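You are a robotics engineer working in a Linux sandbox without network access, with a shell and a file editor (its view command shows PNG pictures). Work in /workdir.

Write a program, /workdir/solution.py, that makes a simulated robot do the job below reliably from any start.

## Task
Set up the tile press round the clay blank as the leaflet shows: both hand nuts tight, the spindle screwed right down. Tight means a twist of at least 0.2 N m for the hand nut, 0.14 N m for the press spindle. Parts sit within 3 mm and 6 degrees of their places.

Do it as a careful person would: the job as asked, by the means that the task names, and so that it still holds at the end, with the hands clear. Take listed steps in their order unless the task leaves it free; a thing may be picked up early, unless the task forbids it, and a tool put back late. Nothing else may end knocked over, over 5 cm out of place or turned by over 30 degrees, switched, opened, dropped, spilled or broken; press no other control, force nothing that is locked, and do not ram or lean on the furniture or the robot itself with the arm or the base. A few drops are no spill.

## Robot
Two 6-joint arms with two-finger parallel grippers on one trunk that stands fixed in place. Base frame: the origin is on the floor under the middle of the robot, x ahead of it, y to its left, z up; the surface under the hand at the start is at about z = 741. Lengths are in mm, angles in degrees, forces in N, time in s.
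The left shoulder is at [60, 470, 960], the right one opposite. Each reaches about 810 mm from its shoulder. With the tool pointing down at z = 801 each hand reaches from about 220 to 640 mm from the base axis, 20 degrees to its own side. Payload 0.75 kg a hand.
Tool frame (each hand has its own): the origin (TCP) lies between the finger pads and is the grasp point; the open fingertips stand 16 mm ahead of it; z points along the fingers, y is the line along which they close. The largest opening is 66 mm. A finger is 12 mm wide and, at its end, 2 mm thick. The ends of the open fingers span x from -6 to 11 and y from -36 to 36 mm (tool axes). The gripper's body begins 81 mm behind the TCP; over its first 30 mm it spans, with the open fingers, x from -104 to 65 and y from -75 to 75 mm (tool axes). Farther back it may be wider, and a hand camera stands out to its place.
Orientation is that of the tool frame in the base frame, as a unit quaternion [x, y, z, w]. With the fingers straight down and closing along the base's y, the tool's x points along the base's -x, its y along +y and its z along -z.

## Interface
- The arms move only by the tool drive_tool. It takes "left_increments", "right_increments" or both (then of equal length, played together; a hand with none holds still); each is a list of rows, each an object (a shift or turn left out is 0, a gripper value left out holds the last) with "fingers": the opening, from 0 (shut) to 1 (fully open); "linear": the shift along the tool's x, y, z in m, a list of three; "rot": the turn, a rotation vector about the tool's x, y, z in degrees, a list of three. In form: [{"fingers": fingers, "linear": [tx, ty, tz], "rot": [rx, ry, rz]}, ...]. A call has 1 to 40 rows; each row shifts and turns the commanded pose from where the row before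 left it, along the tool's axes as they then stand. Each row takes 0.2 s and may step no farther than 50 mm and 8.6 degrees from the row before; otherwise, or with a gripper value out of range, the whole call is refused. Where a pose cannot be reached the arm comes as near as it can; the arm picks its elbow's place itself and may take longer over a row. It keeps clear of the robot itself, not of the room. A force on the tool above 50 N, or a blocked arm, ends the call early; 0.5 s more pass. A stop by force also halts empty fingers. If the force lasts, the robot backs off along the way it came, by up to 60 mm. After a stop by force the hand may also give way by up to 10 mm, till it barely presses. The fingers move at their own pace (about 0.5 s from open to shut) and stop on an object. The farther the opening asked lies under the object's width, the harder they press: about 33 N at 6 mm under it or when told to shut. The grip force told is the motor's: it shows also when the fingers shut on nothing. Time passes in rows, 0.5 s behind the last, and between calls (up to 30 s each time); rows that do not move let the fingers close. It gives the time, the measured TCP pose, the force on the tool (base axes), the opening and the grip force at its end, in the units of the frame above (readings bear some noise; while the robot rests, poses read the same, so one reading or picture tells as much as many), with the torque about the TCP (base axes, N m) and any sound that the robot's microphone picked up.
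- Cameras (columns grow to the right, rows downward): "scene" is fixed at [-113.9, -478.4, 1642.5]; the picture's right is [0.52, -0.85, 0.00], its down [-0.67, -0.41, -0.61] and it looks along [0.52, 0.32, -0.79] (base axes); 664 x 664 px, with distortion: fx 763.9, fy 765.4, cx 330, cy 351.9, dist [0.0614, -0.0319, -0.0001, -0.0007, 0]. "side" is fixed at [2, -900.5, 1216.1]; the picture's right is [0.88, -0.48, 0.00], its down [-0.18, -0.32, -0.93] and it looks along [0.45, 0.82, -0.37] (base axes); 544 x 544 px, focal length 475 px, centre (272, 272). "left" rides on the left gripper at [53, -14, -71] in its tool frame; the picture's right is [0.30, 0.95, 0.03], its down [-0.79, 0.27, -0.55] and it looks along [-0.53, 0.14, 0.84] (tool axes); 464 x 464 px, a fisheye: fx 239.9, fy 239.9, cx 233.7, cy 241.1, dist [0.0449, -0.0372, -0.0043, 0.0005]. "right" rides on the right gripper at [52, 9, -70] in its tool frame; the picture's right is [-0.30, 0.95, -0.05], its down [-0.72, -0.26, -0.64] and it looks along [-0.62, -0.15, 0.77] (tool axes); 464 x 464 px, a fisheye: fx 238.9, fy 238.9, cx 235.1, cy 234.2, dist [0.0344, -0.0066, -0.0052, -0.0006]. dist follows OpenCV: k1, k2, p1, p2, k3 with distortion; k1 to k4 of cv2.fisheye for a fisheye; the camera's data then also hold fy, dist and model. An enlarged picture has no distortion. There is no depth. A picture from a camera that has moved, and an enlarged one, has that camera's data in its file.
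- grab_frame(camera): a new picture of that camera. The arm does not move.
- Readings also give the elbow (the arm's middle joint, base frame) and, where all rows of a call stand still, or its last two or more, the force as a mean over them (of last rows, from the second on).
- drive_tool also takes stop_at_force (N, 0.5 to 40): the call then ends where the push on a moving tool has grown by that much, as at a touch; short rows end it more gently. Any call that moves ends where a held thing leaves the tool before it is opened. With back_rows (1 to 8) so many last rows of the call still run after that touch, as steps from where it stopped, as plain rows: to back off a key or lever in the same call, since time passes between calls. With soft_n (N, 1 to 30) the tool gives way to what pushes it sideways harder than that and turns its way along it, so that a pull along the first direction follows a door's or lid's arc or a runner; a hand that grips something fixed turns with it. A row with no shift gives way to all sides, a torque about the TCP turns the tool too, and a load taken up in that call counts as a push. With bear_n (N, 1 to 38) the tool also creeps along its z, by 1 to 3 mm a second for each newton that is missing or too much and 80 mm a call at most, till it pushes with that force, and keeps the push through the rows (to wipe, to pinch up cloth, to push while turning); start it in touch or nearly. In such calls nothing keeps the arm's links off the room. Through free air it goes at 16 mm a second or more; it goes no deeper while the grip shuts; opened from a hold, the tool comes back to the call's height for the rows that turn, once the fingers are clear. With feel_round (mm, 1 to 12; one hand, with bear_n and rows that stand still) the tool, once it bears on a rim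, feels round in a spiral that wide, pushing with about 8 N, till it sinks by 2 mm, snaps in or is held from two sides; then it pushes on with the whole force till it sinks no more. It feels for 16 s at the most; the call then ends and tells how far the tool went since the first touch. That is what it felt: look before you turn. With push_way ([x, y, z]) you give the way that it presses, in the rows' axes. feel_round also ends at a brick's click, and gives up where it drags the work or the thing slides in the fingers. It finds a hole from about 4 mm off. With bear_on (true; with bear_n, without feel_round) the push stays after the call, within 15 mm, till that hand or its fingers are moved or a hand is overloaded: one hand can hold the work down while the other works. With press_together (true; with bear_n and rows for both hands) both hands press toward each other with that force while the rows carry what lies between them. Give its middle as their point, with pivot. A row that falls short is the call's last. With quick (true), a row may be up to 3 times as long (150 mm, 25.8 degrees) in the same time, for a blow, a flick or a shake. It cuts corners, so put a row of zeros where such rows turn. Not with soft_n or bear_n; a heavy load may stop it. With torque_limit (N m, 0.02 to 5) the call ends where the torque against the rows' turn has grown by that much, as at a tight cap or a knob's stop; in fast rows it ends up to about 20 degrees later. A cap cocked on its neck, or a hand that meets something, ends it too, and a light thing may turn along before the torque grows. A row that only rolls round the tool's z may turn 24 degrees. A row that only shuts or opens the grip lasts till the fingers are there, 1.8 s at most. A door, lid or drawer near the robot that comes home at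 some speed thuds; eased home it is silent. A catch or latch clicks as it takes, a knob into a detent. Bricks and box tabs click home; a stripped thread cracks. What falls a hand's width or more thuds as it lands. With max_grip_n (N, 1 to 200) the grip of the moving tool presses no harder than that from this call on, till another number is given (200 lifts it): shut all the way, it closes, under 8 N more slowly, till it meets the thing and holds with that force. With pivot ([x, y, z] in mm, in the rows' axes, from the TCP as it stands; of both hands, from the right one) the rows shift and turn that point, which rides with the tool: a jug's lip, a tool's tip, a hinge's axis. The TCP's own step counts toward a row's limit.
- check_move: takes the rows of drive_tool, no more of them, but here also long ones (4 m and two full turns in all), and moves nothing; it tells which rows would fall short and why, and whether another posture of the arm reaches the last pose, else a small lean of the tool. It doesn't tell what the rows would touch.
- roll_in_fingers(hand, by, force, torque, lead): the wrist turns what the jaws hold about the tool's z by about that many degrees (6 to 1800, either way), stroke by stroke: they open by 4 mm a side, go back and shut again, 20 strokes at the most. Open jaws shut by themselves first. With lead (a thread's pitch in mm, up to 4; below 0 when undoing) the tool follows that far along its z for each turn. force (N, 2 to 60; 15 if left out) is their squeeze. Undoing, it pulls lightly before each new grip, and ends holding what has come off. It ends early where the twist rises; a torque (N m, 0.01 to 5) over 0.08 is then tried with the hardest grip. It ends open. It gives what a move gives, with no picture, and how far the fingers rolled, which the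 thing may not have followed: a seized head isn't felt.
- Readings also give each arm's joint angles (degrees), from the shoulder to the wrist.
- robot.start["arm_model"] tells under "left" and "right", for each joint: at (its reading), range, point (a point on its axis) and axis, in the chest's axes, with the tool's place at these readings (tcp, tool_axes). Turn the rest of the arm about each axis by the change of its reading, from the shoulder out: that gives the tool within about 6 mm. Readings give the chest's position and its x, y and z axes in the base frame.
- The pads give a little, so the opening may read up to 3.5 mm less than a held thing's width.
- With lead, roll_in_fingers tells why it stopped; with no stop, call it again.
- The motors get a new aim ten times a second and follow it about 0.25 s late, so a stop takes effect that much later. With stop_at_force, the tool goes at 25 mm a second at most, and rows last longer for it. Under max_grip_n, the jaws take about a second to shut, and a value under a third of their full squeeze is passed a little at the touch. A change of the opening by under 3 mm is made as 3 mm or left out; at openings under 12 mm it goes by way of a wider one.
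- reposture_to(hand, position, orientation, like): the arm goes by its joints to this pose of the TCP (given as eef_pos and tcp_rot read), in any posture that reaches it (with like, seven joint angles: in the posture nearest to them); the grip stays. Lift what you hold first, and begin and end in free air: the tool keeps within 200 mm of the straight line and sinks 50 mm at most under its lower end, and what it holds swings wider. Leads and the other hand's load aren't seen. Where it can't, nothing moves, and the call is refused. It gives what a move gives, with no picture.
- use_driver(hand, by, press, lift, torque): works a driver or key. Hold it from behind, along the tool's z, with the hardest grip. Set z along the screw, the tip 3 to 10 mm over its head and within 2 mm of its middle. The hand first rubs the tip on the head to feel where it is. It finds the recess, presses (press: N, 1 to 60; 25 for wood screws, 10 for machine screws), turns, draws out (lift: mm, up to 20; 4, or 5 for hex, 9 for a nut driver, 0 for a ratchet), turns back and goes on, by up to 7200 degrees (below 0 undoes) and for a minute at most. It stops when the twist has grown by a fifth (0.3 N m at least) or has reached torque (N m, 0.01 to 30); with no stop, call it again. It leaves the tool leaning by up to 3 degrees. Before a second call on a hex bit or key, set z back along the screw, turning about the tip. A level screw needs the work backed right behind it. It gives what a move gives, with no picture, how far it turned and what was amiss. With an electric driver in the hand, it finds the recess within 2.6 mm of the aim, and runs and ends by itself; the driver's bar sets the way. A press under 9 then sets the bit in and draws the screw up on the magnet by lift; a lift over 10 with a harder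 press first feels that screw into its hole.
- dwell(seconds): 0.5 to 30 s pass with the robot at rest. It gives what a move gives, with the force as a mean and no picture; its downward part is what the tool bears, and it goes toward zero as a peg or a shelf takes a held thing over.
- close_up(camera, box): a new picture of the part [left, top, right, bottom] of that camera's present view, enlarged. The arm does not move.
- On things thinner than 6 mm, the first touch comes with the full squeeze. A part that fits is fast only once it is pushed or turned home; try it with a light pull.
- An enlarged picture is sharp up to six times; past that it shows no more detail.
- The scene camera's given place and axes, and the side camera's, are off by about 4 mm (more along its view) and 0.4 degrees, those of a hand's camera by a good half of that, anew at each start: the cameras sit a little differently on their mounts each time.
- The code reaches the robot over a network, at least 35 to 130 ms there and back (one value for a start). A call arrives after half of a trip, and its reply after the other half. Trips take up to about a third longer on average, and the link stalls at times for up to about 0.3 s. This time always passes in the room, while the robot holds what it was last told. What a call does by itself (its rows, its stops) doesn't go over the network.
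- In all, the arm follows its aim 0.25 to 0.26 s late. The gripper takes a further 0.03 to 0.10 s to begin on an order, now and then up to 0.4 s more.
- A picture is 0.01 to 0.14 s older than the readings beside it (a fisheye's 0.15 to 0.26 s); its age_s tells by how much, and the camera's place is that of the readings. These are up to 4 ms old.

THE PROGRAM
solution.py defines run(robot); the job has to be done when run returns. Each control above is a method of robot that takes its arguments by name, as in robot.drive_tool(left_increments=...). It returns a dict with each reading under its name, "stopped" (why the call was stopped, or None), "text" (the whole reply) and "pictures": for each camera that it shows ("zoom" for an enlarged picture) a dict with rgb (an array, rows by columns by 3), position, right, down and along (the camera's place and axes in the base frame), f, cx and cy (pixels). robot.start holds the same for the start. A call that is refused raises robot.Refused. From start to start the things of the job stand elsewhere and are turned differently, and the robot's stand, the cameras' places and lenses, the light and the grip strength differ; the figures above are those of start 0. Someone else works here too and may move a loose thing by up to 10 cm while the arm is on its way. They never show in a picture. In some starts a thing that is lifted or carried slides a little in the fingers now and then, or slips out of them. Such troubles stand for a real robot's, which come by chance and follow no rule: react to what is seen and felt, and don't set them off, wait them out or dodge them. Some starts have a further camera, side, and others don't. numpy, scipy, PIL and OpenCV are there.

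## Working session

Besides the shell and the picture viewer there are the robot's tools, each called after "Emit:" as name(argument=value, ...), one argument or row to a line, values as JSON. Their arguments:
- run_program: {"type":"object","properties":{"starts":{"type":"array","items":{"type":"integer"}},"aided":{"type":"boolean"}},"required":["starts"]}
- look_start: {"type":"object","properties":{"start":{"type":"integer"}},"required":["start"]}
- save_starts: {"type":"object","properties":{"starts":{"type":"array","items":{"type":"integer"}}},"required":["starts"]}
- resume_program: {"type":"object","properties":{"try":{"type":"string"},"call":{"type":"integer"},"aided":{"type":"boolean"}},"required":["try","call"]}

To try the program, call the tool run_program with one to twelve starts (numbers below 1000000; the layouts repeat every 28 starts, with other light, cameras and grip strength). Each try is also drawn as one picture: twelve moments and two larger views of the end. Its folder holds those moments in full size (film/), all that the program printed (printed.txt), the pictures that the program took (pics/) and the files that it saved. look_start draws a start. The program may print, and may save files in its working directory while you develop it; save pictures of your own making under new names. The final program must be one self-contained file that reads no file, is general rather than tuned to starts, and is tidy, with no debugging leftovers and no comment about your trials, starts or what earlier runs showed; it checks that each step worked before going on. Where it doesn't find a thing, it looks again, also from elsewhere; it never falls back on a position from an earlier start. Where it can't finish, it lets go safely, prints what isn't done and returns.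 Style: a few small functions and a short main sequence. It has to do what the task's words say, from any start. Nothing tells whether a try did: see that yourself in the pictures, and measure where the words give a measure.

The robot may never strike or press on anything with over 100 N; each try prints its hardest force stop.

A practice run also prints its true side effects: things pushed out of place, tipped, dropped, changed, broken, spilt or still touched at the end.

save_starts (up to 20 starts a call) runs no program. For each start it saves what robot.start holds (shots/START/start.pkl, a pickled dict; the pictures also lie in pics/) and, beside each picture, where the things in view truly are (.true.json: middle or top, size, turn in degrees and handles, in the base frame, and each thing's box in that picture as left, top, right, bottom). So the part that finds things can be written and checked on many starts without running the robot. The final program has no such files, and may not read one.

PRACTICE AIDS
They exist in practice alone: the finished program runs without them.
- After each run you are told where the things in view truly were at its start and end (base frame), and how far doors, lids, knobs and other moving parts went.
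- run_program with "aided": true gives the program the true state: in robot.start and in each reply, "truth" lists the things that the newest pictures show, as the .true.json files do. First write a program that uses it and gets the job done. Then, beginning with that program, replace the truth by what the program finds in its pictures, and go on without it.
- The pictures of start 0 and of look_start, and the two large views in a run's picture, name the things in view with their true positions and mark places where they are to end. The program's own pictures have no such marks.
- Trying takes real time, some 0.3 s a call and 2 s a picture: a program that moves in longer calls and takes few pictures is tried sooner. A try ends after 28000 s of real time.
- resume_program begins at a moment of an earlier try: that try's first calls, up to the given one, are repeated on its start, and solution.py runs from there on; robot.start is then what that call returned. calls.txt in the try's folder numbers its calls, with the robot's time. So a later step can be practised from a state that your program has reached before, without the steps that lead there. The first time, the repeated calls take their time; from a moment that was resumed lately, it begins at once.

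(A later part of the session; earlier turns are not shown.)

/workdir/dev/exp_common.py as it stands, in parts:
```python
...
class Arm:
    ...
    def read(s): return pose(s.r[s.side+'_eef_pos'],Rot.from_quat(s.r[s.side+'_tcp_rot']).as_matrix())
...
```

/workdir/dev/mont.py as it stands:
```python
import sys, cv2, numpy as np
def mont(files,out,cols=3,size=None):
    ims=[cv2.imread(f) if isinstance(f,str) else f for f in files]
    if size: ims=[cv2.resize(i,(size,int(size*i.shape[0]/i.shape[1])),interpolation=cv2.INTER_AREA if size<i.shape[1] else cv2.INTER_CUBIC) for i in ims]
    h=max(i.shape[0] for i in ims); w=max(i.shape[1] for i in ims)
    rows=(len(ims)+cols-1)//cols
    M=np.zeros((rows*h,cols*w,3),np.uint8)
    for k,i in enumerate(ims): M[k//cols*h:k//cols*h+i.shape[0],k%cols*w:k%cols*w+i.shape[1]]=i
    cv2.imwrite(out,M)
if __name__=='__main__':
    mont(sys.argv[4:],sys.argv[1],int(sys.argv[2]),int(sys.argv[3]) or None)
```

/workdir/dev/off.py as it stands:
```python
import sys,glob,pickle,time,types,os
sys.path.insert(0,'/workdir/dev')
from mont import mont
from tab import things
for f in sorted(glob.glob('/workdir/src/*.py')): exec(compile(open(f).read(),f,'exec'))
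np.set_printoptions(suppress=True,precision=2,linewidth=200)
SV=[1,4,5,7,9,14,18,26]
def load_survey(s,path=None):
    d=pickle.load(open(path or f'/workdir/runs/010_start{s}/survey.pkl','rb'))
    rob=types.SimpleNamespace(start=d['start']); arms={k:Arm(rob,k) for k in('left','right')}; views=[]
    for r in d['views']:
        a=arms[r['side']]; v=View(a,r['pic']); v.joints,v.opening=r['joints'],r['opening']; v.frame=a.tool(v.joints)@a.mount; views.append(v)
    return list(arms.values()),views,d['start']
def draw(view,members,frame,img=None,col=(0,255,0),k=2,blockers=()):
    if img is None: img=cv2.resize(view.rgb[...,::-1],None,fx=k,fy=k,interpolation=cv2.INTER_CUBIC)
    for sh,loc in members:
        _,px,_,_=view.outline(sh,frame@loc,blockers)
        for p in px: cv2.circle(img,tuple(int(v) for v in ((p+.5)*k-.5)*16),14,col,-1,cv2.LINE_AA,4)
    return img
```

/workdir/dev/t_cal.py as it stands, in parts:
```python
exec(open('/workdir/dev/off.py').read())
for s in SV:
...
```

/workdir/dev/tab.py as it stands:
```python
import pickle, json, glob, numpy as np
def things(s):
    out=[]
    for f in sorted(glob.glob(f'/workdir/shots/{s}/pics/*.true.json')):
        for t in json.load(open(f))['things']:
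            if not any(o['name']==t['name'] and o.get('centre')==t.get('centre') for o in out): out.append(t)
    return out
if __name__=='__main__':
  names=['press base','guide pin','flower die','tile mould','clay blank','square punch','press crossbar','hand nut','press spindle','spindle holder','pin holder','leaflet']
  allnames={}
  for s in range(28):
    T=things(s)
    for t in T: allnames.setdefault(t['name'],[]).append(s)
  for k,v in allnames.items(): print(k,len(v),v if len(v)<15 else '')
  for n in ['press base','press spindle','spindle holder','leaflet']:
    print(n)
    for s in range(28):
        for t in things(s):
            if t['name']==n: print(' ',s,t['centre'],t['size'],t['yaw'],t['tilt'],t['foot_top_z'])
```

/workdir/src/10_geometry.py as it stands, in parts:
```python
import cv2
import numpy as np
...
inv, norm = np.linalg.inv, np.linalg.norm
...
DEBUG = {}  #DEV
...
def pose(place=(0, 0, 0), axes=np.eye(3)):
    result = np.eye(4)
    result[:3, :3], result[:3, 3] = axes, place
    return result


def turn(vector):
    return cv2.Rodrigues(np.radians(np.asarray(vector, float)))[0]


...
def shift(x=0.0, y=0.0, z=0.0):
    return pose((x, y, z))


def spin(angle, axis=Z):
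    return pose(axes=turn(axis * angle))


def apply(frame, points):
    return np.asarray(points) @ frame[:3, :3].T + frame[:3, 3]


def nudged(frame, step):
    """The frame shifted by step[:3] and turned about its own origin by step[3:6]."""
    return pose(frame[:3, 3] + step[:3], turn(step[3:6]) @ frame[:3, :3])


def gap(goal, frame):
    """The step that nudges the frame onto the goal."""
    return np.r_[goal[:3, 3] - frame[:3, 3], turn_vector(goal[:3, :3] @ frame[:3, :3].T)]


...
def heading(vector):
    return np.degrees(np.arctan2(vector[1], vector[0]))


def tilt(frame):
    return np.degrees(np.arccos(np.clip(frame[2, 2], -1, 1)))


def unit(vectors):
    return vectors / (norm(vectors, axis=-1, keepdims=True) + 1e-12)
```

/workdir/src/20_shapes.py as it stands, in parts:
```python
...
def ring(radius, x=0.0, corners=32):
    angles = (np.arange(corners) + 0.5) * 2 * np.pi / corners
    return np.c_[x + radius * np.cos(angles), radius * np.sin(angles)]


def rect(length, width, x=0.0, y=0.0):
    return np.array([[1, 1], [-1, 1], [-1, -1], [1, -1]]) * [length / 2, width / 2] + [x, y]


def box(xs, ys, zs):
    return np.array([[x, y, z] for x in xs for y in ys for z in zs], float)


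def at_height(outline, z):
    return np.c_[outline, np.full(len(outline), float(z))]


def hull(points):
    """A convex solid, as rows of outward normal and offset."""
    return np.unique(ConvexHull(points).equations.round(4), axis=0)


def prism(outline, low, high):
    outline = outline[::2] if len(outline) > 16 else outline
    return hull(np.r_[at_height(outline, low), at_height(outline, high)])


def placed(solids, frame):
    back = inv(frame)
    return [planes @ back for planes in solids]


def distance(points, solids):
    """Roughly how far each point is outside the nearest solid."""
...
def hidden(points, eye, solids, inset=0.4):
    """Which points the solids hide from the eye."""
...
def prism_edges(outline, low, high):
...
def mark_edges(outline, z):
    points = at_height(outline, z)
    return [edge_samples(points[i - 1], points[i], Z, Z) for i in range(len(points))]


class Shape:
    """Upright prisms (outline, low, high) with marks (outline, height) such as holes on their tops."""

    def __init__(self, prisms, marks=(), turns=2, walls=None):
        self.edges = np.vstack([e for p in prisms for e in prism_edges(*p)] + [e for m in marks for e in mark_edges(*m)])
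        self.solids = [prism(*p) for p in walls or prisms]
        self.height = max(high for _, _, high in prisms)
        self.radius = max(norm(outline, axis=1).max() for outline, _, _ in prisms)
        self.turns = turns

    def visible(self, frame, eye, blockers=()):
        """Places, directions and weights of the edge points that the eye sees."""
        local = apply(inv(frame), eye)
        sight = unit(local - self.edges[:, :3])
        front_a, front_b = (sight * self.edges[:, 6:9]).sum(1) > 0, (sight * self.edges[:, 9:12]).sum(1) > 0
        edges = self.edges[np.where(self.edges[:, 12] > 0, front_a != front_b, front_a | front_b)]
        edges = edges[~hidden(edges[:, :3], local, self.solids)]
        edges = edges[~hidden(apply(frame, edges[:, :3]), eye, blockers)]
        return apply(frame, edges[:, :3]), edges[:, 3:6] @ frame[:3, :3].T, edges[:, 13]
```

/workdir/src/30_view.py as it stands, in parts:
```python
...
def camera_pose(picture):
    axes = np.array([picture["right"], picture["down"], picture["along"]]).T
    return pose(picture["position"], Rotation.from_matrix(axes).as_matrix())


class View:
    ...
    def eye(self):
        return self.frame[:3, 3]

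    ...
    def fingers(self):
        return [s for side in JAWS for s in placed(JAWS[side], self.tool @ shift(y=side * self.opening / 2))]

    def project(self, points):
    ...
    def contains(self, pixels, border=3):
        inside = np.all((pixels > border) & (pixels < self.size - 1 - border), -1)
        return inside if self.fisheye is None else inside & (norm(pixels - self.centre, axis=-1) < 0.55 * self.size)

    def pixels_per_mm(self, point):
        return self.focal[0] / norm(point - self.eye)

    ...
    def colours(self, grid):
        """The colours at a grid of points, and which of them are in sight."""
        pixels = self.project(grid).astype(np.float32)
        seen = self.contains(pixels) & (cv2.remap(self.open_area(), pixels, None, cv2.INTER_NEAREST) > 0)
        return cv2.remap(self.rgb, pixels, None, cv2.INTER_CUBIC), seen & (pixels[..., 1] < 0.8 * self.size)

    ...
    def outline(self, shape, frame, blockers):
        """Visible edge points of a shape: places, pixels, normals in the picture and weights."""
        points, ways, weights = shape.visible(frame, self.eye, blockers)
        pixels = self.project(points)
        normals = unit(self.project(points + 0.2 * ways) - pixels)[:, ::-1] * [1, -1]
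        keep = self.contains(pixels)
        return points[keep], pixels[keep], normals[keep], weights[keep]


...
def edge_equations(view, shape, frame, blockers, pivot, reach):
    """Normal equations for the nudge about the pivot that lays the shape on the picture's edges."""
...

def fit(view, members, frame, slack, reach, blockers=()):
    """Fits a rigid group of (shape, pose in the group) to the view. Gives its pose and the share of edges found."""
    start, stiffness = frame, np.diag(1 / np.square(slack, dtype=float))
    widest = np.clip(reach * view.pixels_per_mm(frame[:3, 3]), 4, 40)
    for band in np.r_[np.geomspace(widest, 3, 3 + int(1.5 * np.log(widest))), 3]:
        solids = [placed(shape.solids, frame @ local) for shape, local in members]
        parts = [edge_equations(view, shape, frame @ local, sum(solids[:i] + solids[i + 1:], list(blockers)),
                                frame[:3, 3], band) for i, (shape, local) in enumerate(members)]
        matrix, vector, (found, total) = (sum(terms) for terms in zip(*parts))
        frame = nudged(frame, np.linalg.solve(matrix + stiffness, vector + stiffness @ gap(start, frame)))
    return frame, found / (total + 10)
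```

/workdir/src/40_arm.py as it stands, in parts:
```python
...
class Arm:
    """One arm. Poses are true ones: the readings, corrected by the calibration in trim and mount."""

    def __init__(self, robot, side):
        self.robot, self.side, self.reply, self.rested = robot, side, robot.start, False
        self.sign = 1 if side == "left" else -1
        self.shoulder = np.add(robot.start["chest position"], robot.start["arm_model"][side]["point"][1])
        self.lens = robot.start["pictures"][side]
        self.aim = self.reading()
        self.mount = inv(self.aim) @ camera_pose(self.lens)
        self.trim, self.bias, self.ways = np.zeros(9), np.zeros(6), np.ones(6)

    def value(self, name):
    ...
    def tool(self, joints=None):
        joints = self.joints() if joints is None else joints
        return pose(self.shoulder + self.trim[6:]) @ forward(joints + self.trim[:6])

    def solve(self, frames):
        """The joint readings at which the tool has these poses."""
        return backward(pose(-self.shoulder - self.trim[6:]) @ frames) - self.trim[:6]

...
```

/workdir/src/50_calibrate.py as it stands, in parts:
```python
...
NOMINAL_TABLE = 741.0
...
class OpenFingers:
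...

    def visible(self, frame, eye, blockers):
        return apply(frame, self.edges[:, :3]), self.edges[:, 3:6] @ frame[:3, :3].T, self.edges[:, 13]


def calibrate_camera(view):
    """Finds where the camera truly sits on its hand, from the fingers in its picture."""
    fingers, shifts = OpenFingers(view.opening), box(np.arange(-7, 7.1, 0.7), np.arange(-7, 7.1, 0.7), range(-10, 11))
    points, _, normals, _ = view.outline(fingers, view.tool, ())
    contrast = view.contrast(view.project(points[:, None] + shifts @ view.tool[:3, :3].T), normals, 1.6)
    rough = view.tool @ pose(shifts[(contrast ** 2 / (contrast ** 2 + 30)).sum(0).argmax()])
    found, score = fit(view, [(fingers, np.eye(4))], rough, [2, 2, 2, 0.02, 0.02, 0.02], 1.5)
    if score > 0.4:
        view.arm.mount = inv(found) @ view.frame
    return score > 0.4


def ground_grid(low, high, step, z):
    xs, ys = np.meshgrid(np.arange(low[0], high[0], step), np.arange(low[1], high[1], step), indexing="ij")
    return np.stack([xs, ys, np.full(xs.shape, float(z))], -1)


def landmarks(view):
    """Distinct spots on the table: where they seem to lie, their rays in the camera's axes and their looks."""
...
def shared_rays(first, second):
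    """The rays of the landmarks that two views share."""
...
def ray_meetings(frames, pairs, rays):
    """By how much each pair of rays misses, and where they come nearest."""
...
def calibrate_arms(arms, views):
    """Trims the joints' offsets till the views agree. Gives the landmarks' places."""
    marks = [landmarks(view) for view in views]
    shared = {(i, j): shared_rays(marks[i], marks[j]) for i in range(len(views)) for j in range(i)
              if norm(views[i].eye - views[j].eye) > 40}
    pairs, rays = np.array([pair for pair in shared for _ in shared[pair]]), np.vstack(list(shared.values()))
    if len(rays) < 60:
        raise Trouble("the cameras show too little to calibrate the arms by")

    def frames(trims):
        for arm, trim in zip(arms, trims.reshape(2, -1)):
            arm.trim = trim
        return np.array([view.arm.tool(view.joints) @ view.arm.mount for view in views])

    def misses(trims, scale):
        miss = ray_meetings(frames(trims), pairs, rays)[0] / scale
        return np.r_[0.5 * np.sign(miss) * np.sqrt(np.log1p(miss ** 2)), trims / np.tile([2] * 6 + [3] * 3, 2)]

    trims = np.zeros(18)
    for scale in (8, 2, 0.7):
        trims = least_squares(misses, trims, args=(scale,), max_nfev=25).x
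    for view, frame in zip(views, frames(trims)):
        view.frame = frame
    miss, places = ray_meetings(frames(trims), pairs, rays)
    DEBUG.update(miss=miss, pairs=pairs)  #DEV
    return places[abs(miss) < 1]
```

```bash
cd /workdir && cat > /tmp/t.py <<'EOF'
exec(open('/workdir/dev/off.py').read())
for s in (18,7,14):
    arms,views,st=load_survey(s)
    for a in arms: calibrate_camera([v for v in views if v.arm is a and v.fisheye is None][0])
    views=[v for v in views if v.fisheye is not None]
    for v in views: v.frame=v.arm.tool(v.joints)@v.arm.mount
    marks = [landmarks(view) for view in views]
    shared = {(i, j): shared_rays(marks[i], marks[j]) for i in range(len(views)) for j in range(i)}
    pairs, rays = np.array([pair for pair in shared for _ in shared[pair]]), np.vstack(list(shared.values()))
    for name,sig in (('trim',[2]*6+[3]*3+[1e-4]*9),('+eyerot',[2]*6+[3]*3+[1e-4]*3+[2]*3+[1e-4]*3),('+eye6',[2]*6+[3]*3+[5]*3+[2]*3+[1e-4]*3),('+lens',[2]*6+[3]*3+[1e-4]*3+[2]*3+[3]*3)):
        sig=np.tile(sig,2)
        def g(x):
            x=(x*sig).reshape(2,-1)
            for a,t in zip(arms,x): a.trim=t[:9]
            F=np.array([v.arm.tool(v.joints)@nudged(v.arm.mount,x[arms.index(v.arm),9:15]) for v in views])
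            R=rays.copy()
            for k in (0,1):
                r=R[:,3*k:3*k+3]; c=x[pairs[:,k]//7,15:18]/100; th=np.arccos(r[:,2]); t2=th*(1+c[:,0]+c[:,1]*th**2+c[:,2]*th**4)
                r[:,:2]*=(np.sin(t2)/np.sin(th))[:,None]; r[:,2]=np.cos(t2)
            return ray_meetings(F,pairs,R)
        x=np.zeros(36)
        for sc in (20,8,4,2,1,1,.7,.7):
            m=g(x)[0]; J=np.array([(g(x+1e-4*e)[0]-m)/1e-4 for e in np.eye(36)]).T; w=.25/(sc*sc+m*m)
            x-=np.linalg.solve(J.T*w@J+np.eye(36),J.T@(w*m)+x)
        print(s,name,np.median(abs(g(x)[0]))); print((x*sig).reshape(2,-1))
EOF
python3 /tmp/t.py
```

```text
18 trim 1.7264902064012633
[[-1.23 -0.17 -0.21  2.05 -0.81 -2.57 -0.14  1.6  -2.34 -0.    0.    0.   -0.   -0.   -0.   -0.   -0.   -0.  ]
 [ 0.18 -0.77  1.01 -2.66  0.99 -0.27  0.14 -1.6   2.34 -0.   -0.    0.    0.   -0.    0.   -0.   -0.   -0.  ]]
18 +eyerot 0.9784168889496162
[[-1.14  0.29 -0.23  1.87 -0.54 -2.14 -0.11 -0.93 -1.41 -0.   -0.   -0.    0.02 -0.31 -0.4  -0.    0.    0.  ]
 [ 0.37  0.05  0.45 -2.84  1.47  0.61  0.11  0.93  1.41 -0.    0.   -0.    0.19 -0.16 -0.74  0.    0.    0.  ]]
18 +eye6 0.9597896516629709
[[-1.18  0.28 -0.16  1.9  -0.55 -1.37 -0.11 -1.52 -0.59 -1.04 -0.7  -1.01  0.05 -0.19 -1.21 -0.    0.    0.  ]
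 [ 0.41 -0.04  0.49 -2.85  1.54  0.02  0.11  1.52  0.59 -0.36  0.86 -1.56  0.23 -0.15 -0.1  -0.   -0.   -0.  ]]
18 +lens 0.9530130661047533
[[-1.13  0.43 -0.27  1.89 -0.57 -2.46 -0.11 -1.13 -0.8   0.   -0.   -0.   -0.02 -0.29 -0.1  -0.65  1.69 -1.01]
 [ 0.35  0.06  0.45 -2.85  1.46  0.67  0.11  1.13  0.8  -0.    0.   -0.    0.2  -0.22 -0.79 -0.1   0.78 -0.59]]
7 trim 1.2503549515008308
[[-0.36  0.32 -0.39  2.74  1.17  0.31 -0.06  0.53  0.96  0.   -0.   -0.    0.    0.    0.    0.    0.    0.  ]
 [-0.1  -0.76  1.23  2.08 -2.29  4.58  0.06 -0.53 -0.96 -0.   -0.    0.    0.   -0.    0.   -0.   -0.   -0.  ]]
7 +eyerot 0.720080799699127
[[-0.53  0.34 -0.04  2.88  0.63  0.31 -0.13  0.27  0.47 -0.    0.   -0.    0.08  0.1  -0.05 -0.    0.    0.  ]
 [-0.43 -0.24  0.55  2.47 -1.45  5.03  0.13 -0.27 -0.47 -0.    0.   -0.    0.24 -0.28 -0.57 -0.    0.    0.  ]]
7 +eye6 0.6540065445826619
[[-0.54  0.32 -0.07  2.91  0.76  0.12 -0.13  0.   -0.2  -1.29  0.55 -0.73  0.16  0.33  0.09 -0.    0.   -0.  ]
 [-0.38 -0.16  0.59  2.46 -1.54  2.43  0.13 -0.    0.2  -1.19  2.64 -0.24  0.32 -0.13  2.06  0.    0.    0.  ]]
7 +lens 0.6759188363172015
[[-0.51  0.41 -0.05  2.87  0.61  0.05 -0.13  0.31  0.36 -0.    0.   -0.    0.06  0.17  0.21 -0.42  0.66 -0.34]
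 [-0.42 -0.13  0.54  2.47 -1.52  5.42  0.13 -0.31 -0.36 -0.    0.   -0.    0.29 -0.24 -0.95 -0.29  0.58 -0.33]]
14 trim 1.2447425982687879
[[-1.47  0.55 -0.13  2.92 -3.08  1.96 -0.24 -0.86  1.1  -0.    0.    0.   -0.   -0.    0.   -0.   -0.   -0.  ]
 [-0.26 -0.07  0.38 -0.7  -0.38  0.36  0.24  0.86 -1.1   0.   -0.   -0.    0.    0.    0.    0.    0.    0.  ]]
14 +eyerot 0.6517172215680853
[[-1.47  0.48 -0.84  3.01 -2.17  2.15 -0.26 -1.36 -0.44 -0.    0.    0.   -0.06 -0.31 -0.31 -0.    0.    0.  ]
 [-0.4  -0.1   0.26 -0.62 -0.37  1.05  0.26  1.36  0.44 -0.   -0.   -0.    0.18  0.13 -0.73 -0.    0.    0.  ]]
14 +eye6 0.6235877116197488
[[-1.47  0.52 -0.9   3.01 -2.13  0.99 -0.26 -1.56 -0.54 -0.45  1.35  0.07  0.01 -0.16  0.84  0.    0.    0.  ]
 [-0.4  -0.01  0.19 -0.66 -0.31  0.25  0.26  1.56  0.54 -1.3   0.71 -0.5   0.17  0.35  0.11 -0.    0.    0.  ]]
14 +lens 0.5989660792226665
[[-1.43  0.56 -0.86  2.99 -2.18  1.93 -0.25 -1.31 -0.32 -0.    0.   -0.   -0.06 -0.2  -0.11 -0.56  0.62 -0.21]
 [-0.38  0.03  0.14 -0.67 -0.32  0.93  0.25  1.31  0.32 -0.   -0.   -0.    0.15  0.19 -0.6  -0.49  0.71 -0.3 ]]
```

```bash
cd /workdir && python3 - <<'EOF'
s=open('/workdir/src/40_arm.py').read()
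s=s.replace('''        self.mount = inv(self.aim) @ camera_pose(self.lens)
        self.trim, self.bias, self.ways = np.zeros(9), np.zeros(6), np.ones(6)
''','''        self.bracket = inv(self.aim) @ camera_pose(self.lens)
        self.trim, self.bias, self.ways = np.zeros(12), np.zeros(6), np.ones(6)

    @property
    def mount(self):
        """The camera's pose in the tool's frame."""
        return pose(axes=turn(self.trim[9:])) @ self.bracket
''')
s=s.replace('self.trim[6:])','self.trim[6:9])')
s=s.replace("corrected by the calibration in trim and mount.","corrected by trim (joints, shoulder's place, camera's turn).")
open('/workdir/src/40_arm.py','w').write(s)
s=open('/workdir/src/50_calibrate.py').read()
s=s.replace("view.arm.mount = inv(found)","view.arm.bracket = inv(found)")
i=s.index('    def misses(trims'); 
s=s[:i]+'''    trims, stiffness = np.zeros(24), np.diag(1 / np.tile([2] * 6 + [2] * 3 + [0.25] * 3, 2) ** 2)
    for scale in (20, 10, 6, 4, 2, 1.5, 1, 1, 1):
        miss, places = ray_meetings(frames(trims), pairs, rays)
        rates = np.array([ray_meetings(frames(trims + step), pairs, rays)[0] - miss for step in np.eye(24) / 1e3]) * 1e3
        weighted = rates * 0.25 / (scale ** 2 + miss ** 2)
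        trims = trims - np.linalg.solve(weighted @ rates.T + stiffness, weighted @ miss + stiffness @ trims)
    for view, frame in zip(views, frames(trims)):
        view.frame = frame
    DEBUG.update(miss=miss, pairs=pairs)  #DEV
    levels = NOMINAL_TABLE + np.arange(-16, 16.1, 0.5)
    return levels[np.exp(-((places[abs(miss) < 1.5, 2:] - levels) / 2.5) ** 2).sum(0).argmax()]
'''
s=s.replace("Gives the landmarks' places.","Gives the table's rough height.")
open('/workdir/src/50_calibrate.py','w').write(s)
EOF
sed -i '/least_squares/d' src/10_geometry.py
cat >> dev/off.py <<'EOF'
def calibrated(s,path=None):
    arms,views,st=load_survey(s,path); c=f'/tmp/cal_{(path or str(s)).replace("/","_")}.pkl'
    wide=[v for v in views if v.fisheye is not None]
    if not os.path.exists(c):
        for a in arms: calibrate_camera([v for v in views if v.arm is a and v.fisheye is None][0])
        for v in wide: v.frame=v.arm.tool(v.joints)@v.arm.mount
        tz=calibrate_arms(arms,wide); pickle.dump(([(a.trim,a.bracket) for a in arms],tz,np.median(abs(DEBUG['miss']))),open(c,'wb'))
    cal,tz,DEBUG['med']=pickle.load(open(c,'rb'))
    for a,(t,b) in zip(arms,cal): a.trim,a.bracket=t,b
    for v in wide: v.frame=v.arm.tool(v.joints)@v.arm.mount
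    return arms,wide,st,tz
ALLSV=sorted(glob.glob('/workdir/runs/*/survey.pkl'))
def startof(p): return int(p.split('start')[1].split('/')[0])
EOF
cat > /tmp/t.py <<'EOF'
exec(open('/workdir/dev/off.py').read())
ims=[]
for p in ALLSV:
    s=startof(p); arms,views,st,tz=calibrated(s,p)
    print(s,'%.2f'%DEBUG['med'],tz-st['truth'][0]['foot_top_z'][0],end=' | ')
    if s not in (0,1,7,9,13,18,22,26,27): continue
    grid=ground_grid((150,-540),(800,640),2,tz+12); acc=0; W=1e-9
    for v in views:
        rgb,seen=v.colours(grid); w=seen*unit(v.eye-grid)[...,2]**12; L=np.log(rgb+8.)
        core=seen&(w>.01)&(abs(grid[...,0]-450)<190)&(abs(grid[...,1]-100)<420); c=L[core]; ref=np.median(c[c[:,2]>=np.median(c[:,2])],0)
        w=w*cv2.blur(cv2.erode(seen.astype(np.float32),np.ones((9,9))),(9,9))
        acc=acc+(L-ref)*w[...,None]; W=W+w
    ims.append(np.clip(np.exp(acc/W[...,None])*200,0,255).astype(np.uint8)[::-1,::-1,::-1])
mont(ims,'/tmp/v/a.png',3)
EOF
python3 /tmp/t.py
```

```text
0 1.68 9.0 | 12 2.10 9.0 | 13 0.97 9.5 | 15 0.83 6.0 | 2 0.94 0.0 | 21 1.56 10.0 | 22 2.19 0.0 | 24 4.15 -11.5 | 27 2.63 6.5 | 3 1.13 0.5 | 7 1.86 3.0 | 8 1.58 3.0 | 1 0.93 -1.0 | 14 0.70 1.5 | 18 1.05 -0.5 | 26 1.03 0.0 | 4 0.77 6.0 | 5 0.70 -2.0 | 7 0.75 -1.5 | 9 0.75 -2.5 | 
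```

View /tmp/v/a.png

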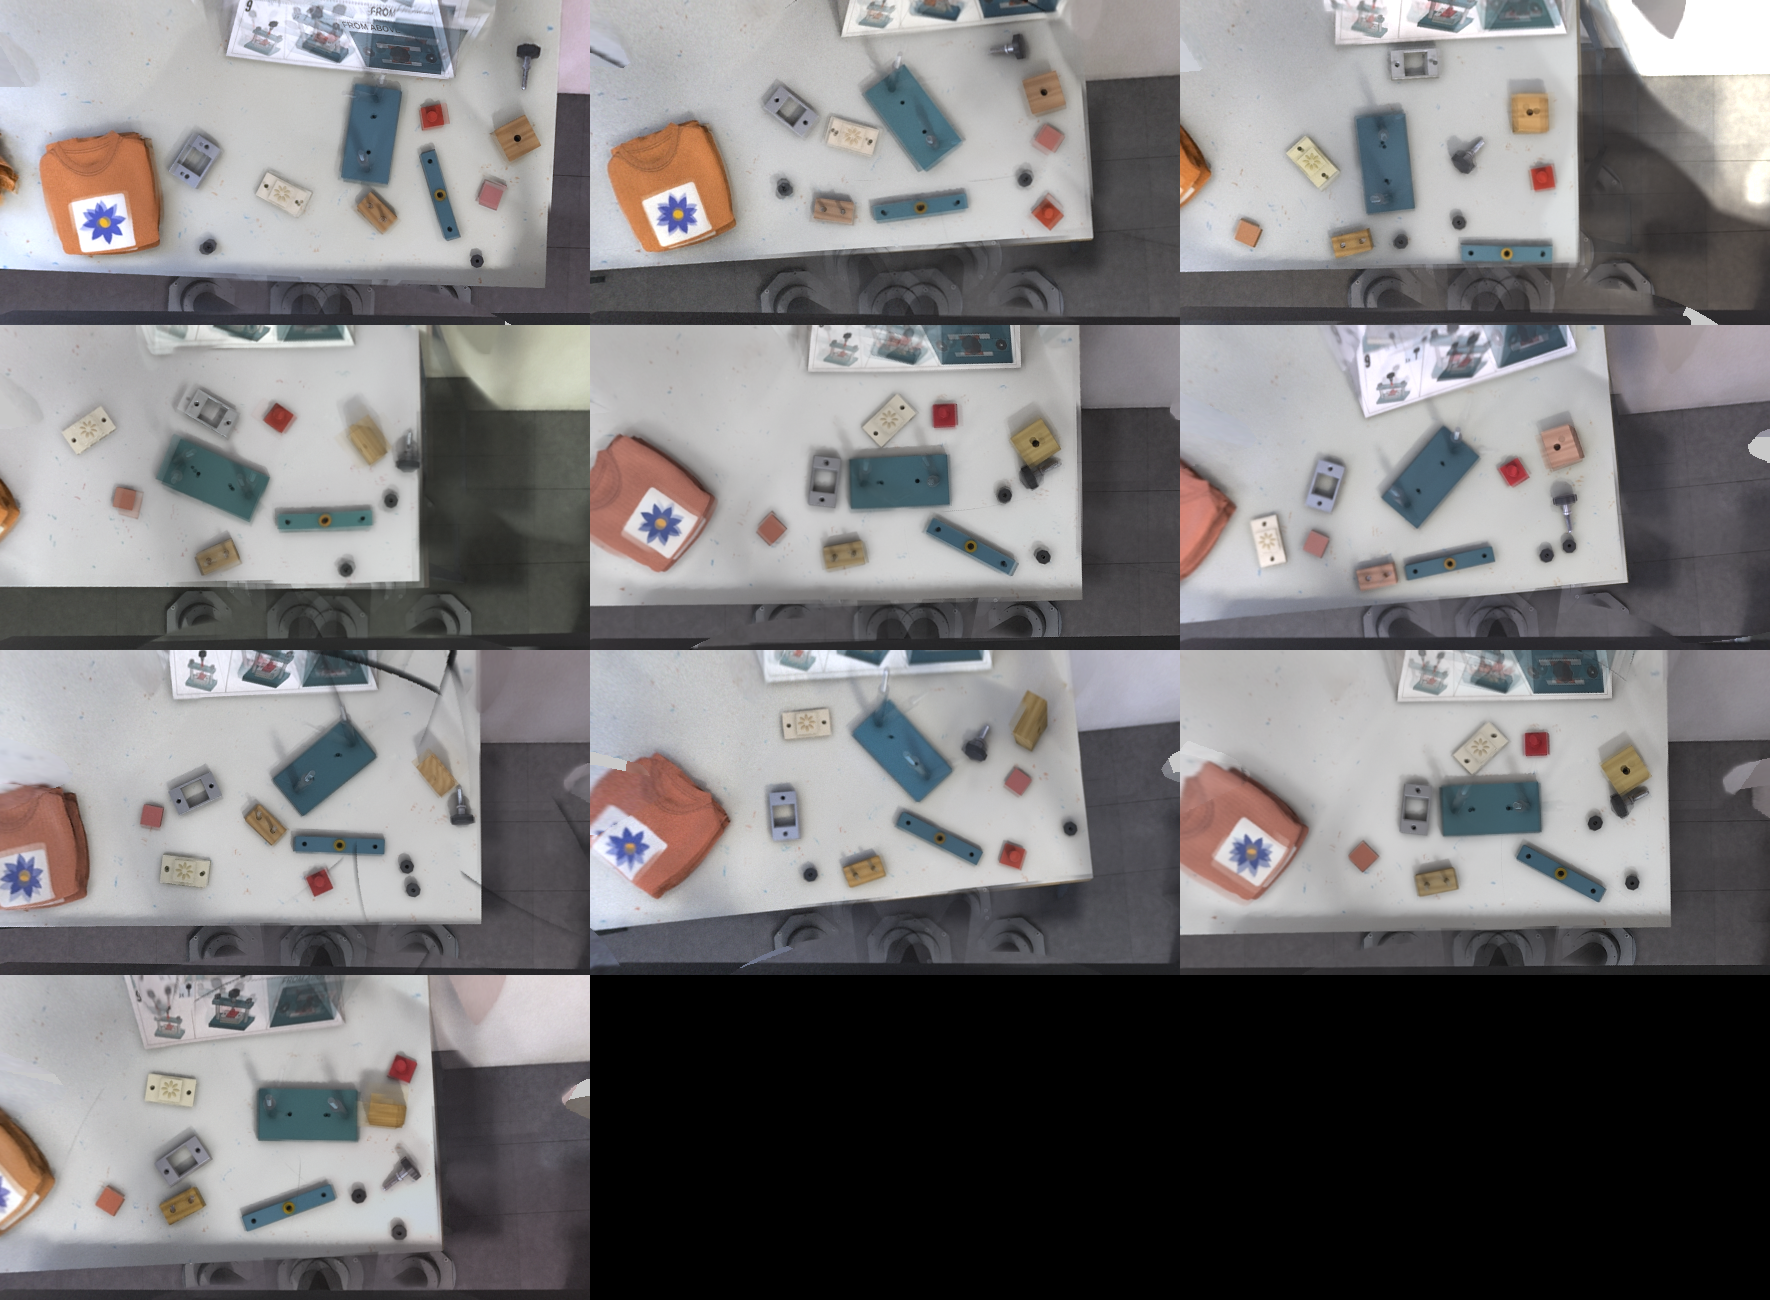

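```bash
cd /workdir && cat > /tmp/t.py <<'EOF'
exec(open('/workdir/dev/off.py').read())
C={}
P={'press base':box((-50,0,50),(-35,35),[0]),'flower die':box((-42,-30,30,42),(-18,18),[0]),'tile mould':box((-42,-33,33,42),(-17,17),[0]),'clay blank':box((-8,0,8),(-8,8),[0]),'square punch':box((-12,0,12),(-12,12),[0]),'press crossbar':box((-50,-30,30,50),(-5,5),[0]),'hand nut':at_height(ring(9),0),'pin holder':box((-32,0,32),(-12,12),[0]),'spindle holder':box((-10,10),(-10,10),[0])}
for p in ALLSV:
    s=startof(p); arms,views,st,tz=calibrated(s,p); tz=st['truth'][0]['foot_top_z'][0]
    grid=ground_grid((150,-540),(800,640),2,tz+12); acc=0; W=1e-9
    for v in views:
        rgb,seen=v.colours(grid); w=seen*unit(v.eye-grid)[...,2]**12; L=np.log(rgb+8.)
        core=seen&(w>.01)&(abs(grid[...,0]-450)<190)&(abs(grid[...,1]-100)<420); c=L[core]; ref=np.median(c[c[:,2]>=np.median(c[:,2])],0)
        w=w*cv2.blur(cv2.erode(seen.astype(np.float32),np.ones((9,9))),(9,9))
        acc=acc+(L-ref)*w[...,None]; W=W+w
    M=acc/W[...,None]
    for t in st['truth']:
        if t['name'] in P:
            q=((apply(pose(t['centre'],turn(Z*t['yaw'])),P[t['name']])[:,:2]-(150,-540))/2).round().astype(int); c=np.median(M[q[:,0],q[:,1]],0)
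            C.setdefault(t['name'],[]).append([c.mean(),c[0]-c[1],c[1]-c[2]])
for k,v in C.items(): print(k,np.median(v,0),np.min(v,0),np.max(v,0))
EOF
python3 /tmp/t.py
```

```text
press base [-0.77 -0.35 -0.1 ] [-0.91 -0.45 -0.2 ] [-0.56 -0.27 -0.02]
flower die [-0.07  0.03  0.07] [-0.19 -0.    0.01] [0.14 0.07 0.13]
tile mould [-0.31 -0.01 -0.05] [-0.47 -0.05 -0.15] [-0.13  0.01  0.02]
clay blank [-0.54  0.43  0.13] [-0.64  0.19 -0.03] [-0.21  0.51  0.38]
square punch [-1.01  0.92  0.09] [-1.13  0.77 -0.27] [-0.81  1.16  0.54]
press crossbar [-0.78 -0.34 -0.12] [-1.01 -0.41 -0.17] [-0.5  -0.27 -0.01]
hand nut [-1.16 -0.01 -0.05] [-1.78 -0.07 -0.14] [-0.27  0.05  0.01]
spindle holder [-0.49  0.19  0.33] [-0.7   0.13  0.12] [-0.29  0.27  0.49]
pin holder [-0.55  0.18  0.26] [-0.84  0.05  0.06] [-0.3   0.27  0.59]
```

```bash
cd /workdir && python3 - <<'EOF'
s=open('/workdir/src/20_shapes.py').read()
s=s.replace('''def prism(outline, low, high):
    outline = outline[::2] if len(outline) > 16 else outline
    return hull(np.r_[at_height(outline, low), at_height(outline, high)])
''','''def prism(outline, low, high):
    outline = outline[::2] if len(outline) > 16 else outline
    return np.r_[at_height(outline, low), at_height(outline, high)]


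def skin(corners, spacing):
    """Points spread over the surface of the convex solid with these corners."""
    shares = np.array([[a, b, 24 - a - b] for a in range(25) for b in range(25 - a)]) / 24
    points = (shares @ corners[ConvexHull(corners).simplices]).reshape(-1, 3)
    return np.r_[corners, points[np.unique((points / spacing).round(), axis=0, return_index=True)[1]]]
''')
i=s.index('class Shape'); j=s.index('    def visible')
s=s[:i]+'''class Shape:
    """Upright prisms (outline, low, high) with marks (outline, height) such as holes on their tops.
    Where a prism is hollow or not convex, walls gives the convex prisms that stand in for them all."""

    def __init__(self, scale, prisms, marks=(), walls=None):
        prisms, marks, walls = ([[scale * term for term in item] for item in items] for items in (prisms, marks, walls or prisms))
        self.edges = np.vstack([e for p in prisms for e in prism_edges(*p)] + [e for m in marks for e in mark_edges(*m)])
        self.pieces = [prism(*wall) for wall in walls]
        self.solids = [hull(piece) for piece in self.pieces]
        self.points = np.vstack([skin(piece, 10) for piece in self.pieces])
        self.middle = Z * self.points[:, 2].max() / 2

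'''+s[j:]
open('/workdir/src/20_shapes.py','w').write(s)

s=open('/workdir/src/30_view.py').read()
i=s.index('def fit(')
s=s[:i]+'''def fit(views, members, frame, slack, reach, blockers=(), axes=np.eye(3)):
    """Fits a rigid group of (shape, pose in the group) to the views. Gives its pose and the share of edges found.
    Slack tells how far it may shift along and turn about the axes, reach how far off its edges are sought."""
    basis = np.kron(np.eye(2), axes)
    start, stiffness = frame, basis / np.square(slack, dtype=float) @ basis.T
    widest = np.clip(reach * views[0].pixels_per_mm(frame[:3, 3]), 4, 40)
    for band in np.r_[np.geomspace(widest, 3, 2 + int(1.5 * np.log(widest))), 3]:
        solids = [placed(shape.solids, frame @ local) for shape, local in members]
        terms = [edge_equations(view, shape, frame @ local, sum(solids[:i] + solids[i + 1:], list(blockers)),
                                frame[:3, 3], band) for view in views for i, (shape, local) in enumerate(members)]
        matrix, vector, (found, total) = (sum(term) for term in zip(*terms))
        frame = nudged(frame, np.linalg.solve(matrix + stiffness, vector + stiffness @ gap(start, frame)))
    return frame, found / (total + 10)


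def slide(view, shape, frames, shifts, blockers=()):
    """Of these poses, each tried with all these shifts, the one at which the shape meets the most edges."""
    best, result = 0, frames[0]
    for frame in frames:
        points, _, normals, weights = (values[::len(values) // 120 + 1] for values in view.outline(shape, frame, blockers))
        if len(points) > 8:
            contrast = view.contrast(view.project(points[:, None] + shifts), normals, 2.2)
            scores = weights @ (contrast ** 2 / (contrast ** 2 + 30)) / (weights.sum() + 10)
            if scores.max() > best:
                best, result = scores.max(), pose(shifts[scores.argmax()]) @ frame
    return result
'''
s=s.replace('''        points, ways, weights = shape.visible(frame, self.eye, blockers)''','''        points, ways, weights = shape.visible(frame, self.eye, [*blockers, *self.fingers()])''')
open('/workdir/src/30_view.py','w').write(s)
s=open('/workdir/src/50_calibrate.py').read()
s=s.replace('''    points, _, normals, _ = view.outline(fingers, view.tool, ())
    contrast = view.contrast(view.project(points[:, None] + shifts @ view.tool[:3, :3].T), normals, 1.6)
    rough = view.tool @ pose(shifts[(contrast ** 2 / (contrast ** 2 + 30)).sum(0).argmax()])
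    found, score = fit(view, ''','''    rough = slide(view, fingers, [view.tool], shifts @ view.tool[:3, :3].T)
    found, score = fit([view], ''')
open('/workdir/src/50_calibrate.py','w').write(s)
EOF
cat > src/45_parts.py <<'EOF'


# ---------------------------------------------------------------- the parts (sizes at a scale of 1)

HOLES, POSTS = (-37.7, 37.7), (-75.0, 75.0)
PLATE_TOP, POST_TOP, STUD_TOP, PIN_FOOT, PIN_LENGTH = 20.0, 95.0, 124.0, 8.0, 46.0
PETALS = [((ring(1, corners=12) * [7.3, 3.6] + [12, 0]) @ turn(Z * angle)[:2, :2], 13) for angle in range(0, 360, 45)]
LOBES = ring(1, corners=48) * (24.3 - 1.2 * np.cos((np.arange(48)[:, None] + 0.5) * np.pi / 3))
SHAFT = [(ring(3, corners=16), 0, 3), (ring(5.5, corners=24), 3, 44.2), (ring(9.8), 44.2, 47.5), (ring(6.7), 47.5, 64)]
SHAPES = {
    "base": ([(rect(200, 100), 0, PLATE_TOP)] + [(ring(9, x), PLATE_TOP, POST_TOP) for x in POSTS]
             + [(ring(4, x, 16), POST_TOP, STUD_TOP) for x in POSTS], [(ring(4.3, x), PLATE_TOP) for x in HOLES]),
    "crossbar": ([(rect(190, 32), 0, 15.3), (ring(12), 15.3, 19)], [(ring(6.4), 19)] + [(ring(4.7, x), 15.3) for x in POSTS]),
    "punch": ([(rect(45.2, 45.2), 0, 9.6), (ring(11), 9.6, 28)],),
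    "mould": ([(rect(100, 56), 0, 20)], [(rect(46.8, 46.8), 20)] + [(ring(4.65, x), 20) for x in HOLES],
              [(rect(27, 56, x), 0, 20) for x in (-36.5, 36.5)] + [(rect(46, 5, 0, y), 0, 20) for y in (-25.5, 25.5)]),
    "pin holder": ([(rect(80, 44), 0, 20)], [(ring(5.2, x), 20) for x in (-20, 20)]),
    "clay": ([(rect(43, 43), 0, 11)],),
    "spindle holder": ([(rect(70, 70), 0, 40)],),
    "die": ([(rect(100, 56), 0, 9), (rect(45, 45), 9, 13)], PETALS + [(ring(4.65, x), 9) for x in HOLES]),
    "spindle": (SHAFT + [(LOBES, 64, 79)], (), SHAFT + [(ring(24.5, corners=8), 64, 79)]),
    "nut": ([(ring(9), 0, 2.5), (ring(15, corners=8), 2.5, 16)], [(ring(4.35), 16)]),
    "pin": ([(ring(3.2, corners=16), 0, 1.2), (ring(4), 0.7, 45.3), (ring(3.2, corners=16), 44.8, PIN_LENGTH)],),
}
# Against the table's colour, as logarithms: brightness, red less green, green less blue; then their spreads.
TEAL, WOOD = ((-0.75, -0.35, -0.1), (0.35, 0.15, 0.2)), ((-0.5, 0.19, 0.3), (0.3, 0.1, 0.2))
BLACK, STEEL = ((-1.4, 0, -0.04), (0.5, 0.12, 0.15)), ((-0.6, 0, -0.03), (0.35, 0.1, 0.12))
COLOURS = {"base": TEAL, "crossbar": TEAL, "pin holder": WOOD, "spindle holder": WOOD, "nut": BLACK, "spindle": BLACK,
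           "punch": ((-1, 0.92, 0.1), (0.4, 0.28, 0.5)), "clay": ((-0.5, 0.42, 0.15), (0.3, 0.16, 0.25)), "pin": STEEL,
           "die": ((-0.05, 0.03, 0.07), (0.25, 0.08, 0.1)), "mould": ((-0.35, 0, -0.05), (0.25, 0.08, 0.12))}
# The ways in which a part may lie, as turns about its y axis; the usual one comes first.
RESTS = {"spindle": (73,), "spindle holder": (0, 90), "pin": (90,)}
# How many ways round its z axis a part looks the same.
FOLDS = {"clay": 4, "punch": 4, "spindle holder": 4, "nut": 8, "spindle": 8, "pin": 12}
# Where the fingertips take a part: offset along the tool's x, height, width, step between the ways round.
GRIPS = {"pin": [(0, 33, 8, 30)], "clay": [(0, 6.5, 43, 90)], "punch": [(0, 17, 22, 15)],
         "die": [(x, 4.5, 56, 180) for x in (0, -8)], "mould": [(x, 10, 56, 180) for x in (0, -8)],
         "crossbar": [(0, 7, 32, 180)], "nut": [(3.5, 8.5, 27.7, 45)], "spindle": [(3.5, 70, 48, 45)]}
SQUEEZE = {"clay": 4.0}


class Part:
    """A thing on the table. Once it is in the press, place is its pose in the base's frame."""

    def __init__(self, kind, scale, frame=None):
        self.kind, self.scale, self.frame, self.place = kind, scale, frame, None
        self.shape = Shape(scale, *SHAPES[kind])
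        self.alone = [(self.shape, np.eye(4))]
        self.twins = [spin(angle) for angle in range(0, 360, 360 // FOLDS.get(kind, 2))]
        self.rests = [self.lying(spin(angle, Y)) for angle in RESTS.get(kind, (0,))]

    def lying(self, axes):
        """The pose with these axes that has the middle over the origin and the lowest point at height 0."""
        return shift(*-apply(axes, self.shape.middle)[:2], -apply(axes, self.shape.points)[:, 2].min()) @ axes

    @property
    def middle(self):
        return apply(self.frame, self.shape.middle)

    @property
    def points(self):
        return apply(self.frame, self.shape.points)

    @property
    def solids(self):
        return placed(self.shape.solids, self.frame)
EOF
cat > src/60_detect.py <<'EOF'


# ---------------------------------------------------------------- finding things

CORNER, FAR_CORNER, CELL = np.array([140.0, -620.0]), np.array([860.0, 680.0]), 2.0
GROUND = ground_grid(CORNER, FAR_CORNER, CELL, 0)
FLAT_SLACK = (10, 10, 1.5, 0.3, 0.3, 10)


def cells(points):
    """The index into a map of the ground for each point."""
    index = ((points[..., :2] - CORNER) / CELL + 0.5).astype(np.int32)
    return np.clip(index[..., 0], 0, GROUND.shape[0] - 1), np.clip(index[..., 1], 0, GROUND.shape[1] - 1)


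def footprint(points):
    corners = cv2.convexHull(np.stack(cells(points)[::-1], -1))
    return cv2.fillConvexPoly(np.zeros(GROUND.shape[:2], np.uint8), corners, 1) > 0


def grown(area, margin):
    disc = cv2.getStructuringElement(cv2.MORPH_ELLIPSE, (2 * int(margin / CELL) + 1,) * 2)
    return cv2.dilate(area.astype(np.float32), disc).astype(area.dtype)


def top_view(views, z):
    """The views joined into one from above, sharp at this height, in colours relative to the table's."""
    grid, total, weights = GROUND + Z * z, 0, 1e-9
    for view in views:
        rgb, seen = view.colours(grid)
        colours, steep = np.log(rgb + np.float32(8)), unit(view.eye - grid)[..., 2]
        below = colours[seen & (steep > 0.65) & (abs(grid[..., 0] - 450) < 200) & (abs(grid[..., 1] - 80) < 420)]
        if len(below) > 500:
            table = np.median(below[below[:, 2] >= np.median(below[:, 2])], 0)
            weight = (steep ** 12 * cv2.blur(np.float32(~grown(~seen, 10)), (7, 7)))[..., None]
            total, weights = total + (colours - table) * weight, weights + weight
    return np.float32((total + 0 * grid) / weights @ np.array([[1 / 3, 1, 0], [1 / 3, -1, 1], [1 / 3, 0, -1]]))


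def edge_maps(top):
    """For eight directions of an edge, how clearly the top view shows one."""
    down, across = (cv2.Sobel(top, cv2.CV_32F, *way) / 8 for way in ((0, 1), (1, 0)))
    for angle in np.radians(np.arange(8, dtype=np.float32) * 22.5):
        c, s = np.cos(angle), np.sin(angle)
        strength = np.maximum(norm(across * c - down * s, axis=2) - norm(down * c + across * s, axis=2), 0)
        yield cv2.blur(cv2.dilate(strength ** 2 / (strength ** 2 + 0.025 ** 2), np.ones((3, 3))), (3, 3))


def pattern_mean(maps, offsets):
    """For each cell, the mean of the maps' values, each taken at its offset from that cell."""
    total = np.zeros(GROUND.shape[:2], np.float32)
    for values, offset in zip(maps, offsets):
        total += np.roll(values, -np.round(offset[:2] / CELL).astype(int), (0, 1))
    return total / len(offsets)


def proposals(part, rest, views, table, allowed, count=4):
    """The poses at which the part, lying this way, best matches the top view, each with its match in colour."""
    level = np.median(part.shape.visible(rest, Z * 1e4)[0][:, 2])
    top = top_view(views, table + level)
    colour, spread = COLOURS[part.kind]
    edges, alike = list(edge_maps(top)), np.float32(np.exp(-0.5 * (((top - colour) / spread) ** 2).sum(2)))
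    inner = apply(rest, part.shape.middle + 0.8 * (part.shape.points - part.shape.middle))
    angles = np.arange(0, 360 / len(part.twins) if tilt(rest) < 1 else 360, min(10, 300 / np.abs(inner[:, :2]).max()))
    scores, hues = [], []
    for angle in angles:
        points, ways, weights = part.shape.visible(spin(angle) @ rest, Z * 1e4)
        use = np.flatnonzero((abs(ways[:, 2]) < 0.7) & (abs(points[:, 2] - level) < 25))
        use = use[::len(use) // 90 + 1]
        hues.append(pattern_mean(repeat(alike), apply(spin(angle), inner[::len(inner) // 30 + 1])))
        scores.append(hues[-1] * pattern_mean([edges[round(heading(way) / 22.5) % 8] for way in ways[use]], points[use]) ** 2)
    best = np.max(scores, 0) * allowed
    for _ in range(count):
        cell = np.unravel_index(best.argmax(), best.shape)
        k = np.argmax([score[cell] for score in scores])
        yield pose(GROUND[cell] + Z * table) @ spin(angles[k]) @ rest, hues[k][cell]
        best[norm(GROUND - GROUND[cell], axis=2) < 14] = 0


def facing(views, point, count=4):
    """The views that show this point best."""
    seen = [v for v in views if v.contains(v.project(point), 25)[0] and not hidden(point[None], v.eye, v.fingers(), -3)[0]]
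    return sorted(seen, key=lambda view: norm(view.eye - point))[:count]


def detect(part, rests, views, table, allowed, others=()):
    """The part's likeliest pose within the allowed area, and how sure it is."""
    blockers, best = [solid for other in others for solid in other.solids], (None, 0.0)
    for other in others:
        allowed = allowed & ~footprint(other.points)
    for rest in rests:
        for frame, hue in proposals(part, rest, views, table, allowed):
            near = facing(views, apply(frame, part.shape.middle))
            if near:
                frame, score = fit(near, part.alone, frame, FLAT_SLACK, 6, blockers)
                DEBUG.setdefault("cand", []).append((part.kind, frame, score, hue))  #DEV
                best = max(best, (frame, score * min(1.0, 2 * hue)), key=lambda found: found[1])
    return best


def measure_scale(base, views):
    """The parts' true scale and the base's true pose, from where the base seems to be in each view."""
    found = [(view.eye, *fit([view], base.alone, base.frame, (20, 20, 20, 0.3, 0.3, 3), 8)) for view in facing(views, base.middle, 9)]
    eyes, seeming = (np.array(v) for v in zip(*[(eye, f[:3, 3]) for eye, f, score in found if score > 0.7 * max(s for *_, s in found)]))
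    rays = seeming - eyes
    ratio = -((rays - rays.mean(0)) * (eyes - eyes.mean(0))).sum() / ((rays - rays.mean(0)) ** 2).sum()
    DEBUG["scale"] = eyes + ratio * rays, [s for *_, s in found]  #DEV
    return base.scale * ratio, pose(np.median(eyes + ratio * rays, 0)) @ spin(heading(base.frame[:, 0]))
EOF
sed -i 's/^import cv2/from itertools import repeat\n\nimport cv2/' src/10_geometry.py
cat > dev/t_det.py <<'EOF'
exec(open('/workdir/dev/off.py').read())
NAME={'base':'press base','crossbar':'press crossbar','punch':'square punch','mould':'tile mould','clay':'clay blank','die':'flower die','spindle':'press spindle','nut':'hand nut'}
sel=[p for p in ALLSV if any(a in p for a in sys.argv[1:])]
for p in sel:
    s=startof(p); arms,views,st,tz=calibrated(s,p); t0=time.time(); ALL=np.ones(GROUND.shape[:2],bool)
    base=Part('base',.96); base.frame,q=detect(base,base.rests,views,tz,ALL)
    for _ in range(2):
        sc,F=measure_scale(base,views); base=Part('base',sc,F)
    tz=F[2,3]; T=st['truth']
    print(s,'scale %.3f true %.3f'%(sc,T[0]['size'][0]/200),'dz %.1f'%(tz-T[0]['foot_top_z'][0]),'sd',DEBUG['scale'][0].std(0),len(DEBUG['scale'][0]),'dxy',base.middle[:2]-T[0]['centre'][:2],'q %.2f'%q)
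    parts=[base]; o=''
    for k in list(SHAPES)[1:-1]+['nut']:
        DEBUG['cand']=[]; P=Part(k,sc); P.frame,q=detect(P,P.rests,views,tz,ALL,parts); parts.append(P)
        e=min([norm(P.middle[:2]-t['centre'][:2]) for t in T if t['name']==NAME.get(k,k)]+[999])
        q2=max([c[2]*min(1,2*c[3]) for c in DEBUG['cand'] if norm(apply(c[1],P.shape.middle)-P.middle)>25]+[0])
        o+=f" {k[:3]}{k.split()[-1][0]} {q:.2f}/{q2:.2f} {'' if e<10 else 'E%d'%e}"
    print('  ',o,'t %.0f'%(time.time()-t0))
EOF
python3 dev/t_det.py 010_
```

```text
1 scale 0.940 true 0.940 dz -0.1 sd [0.27 0.41 0.42] 7 dxy [1.6  0.69] q 0.56
    croc 0.90/0.37  punp 0.72/0.00  moum 0.74/0.29  pinh 0.58/0.24  clac 0.69/0.28  spih 0.52/0.25  died 0.51/0.00  spis 0.20/0.15 E212 nutn 0.78/0.77  nutn 0.77/0.23  t 13
14 scale 0.993 true 0.990 dz 2.3 sd [0.22 0.3  0.44] 8 dxy [ 4.6  -1.84] q 0.51
    croc 0.83/0.40  punp 0.77/0.00  moum 0.65/0.29  pinh 0.73/0.31  clac 0.85/0.14  spih 0.80/0.24  died 0.65/0.32  spis 0.50/0.13  nutn 0.71/0.67  nutn 0.67/0.27  t 13/workdir/src/60_detect.py:106: RuntimeWarning: invalid value encountered in scalar divide
  ratio = -((rays - rays.mean(0)) * (eyes - eyes.mean(0))).sum() / ((rays - rays.mean(0)) ** 2).sum()
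Traceback (most recent call last):
  File "/workdir/dev/t_det.py", line 8, in <module>
    sc,F=measure_scale(base,views); base=Part('base',sc,F)
                                         ~~~~^^^^^^^^^^^^^
  File "/workdir/src/45_parts.py", line 47, in __init__
    self.shape = Shape(scale, *SHAPES[kind])
                 ~~~~~^^^^^^^^^^^^^^^^^^^^^^
  File "/workdir/src/20_shapes.py", line 93, in __init__
    self.edges = np.vstack([e for p in prisms for e in prism_edges(*p)] + [e for m in marks for e in mark_edges(*m)])
                                                       ~~~~~~~~~~~^^^^
  File "/workdir/src/20_shapes.py", line 77, in prism_edges
    yield edge_samples(top[i - 1], top[i], Z, wall)
          ~~~~~~~~~~~~^^^^^^^^^^^^^^^^^^^^^^^^^^^^^
  File "/workdir/src/20_shapes.py", line 68, in edge_samples
    count = max(1, int(round(min(length / 2, 2.5 * np.sqrt(length)))))
                       ~~~~~^^^^^^^^^^^^^^^^^^^^^^^^^^^^^^^^^^^^^^^^
ValueError: cannot convert float NaN to integer
```

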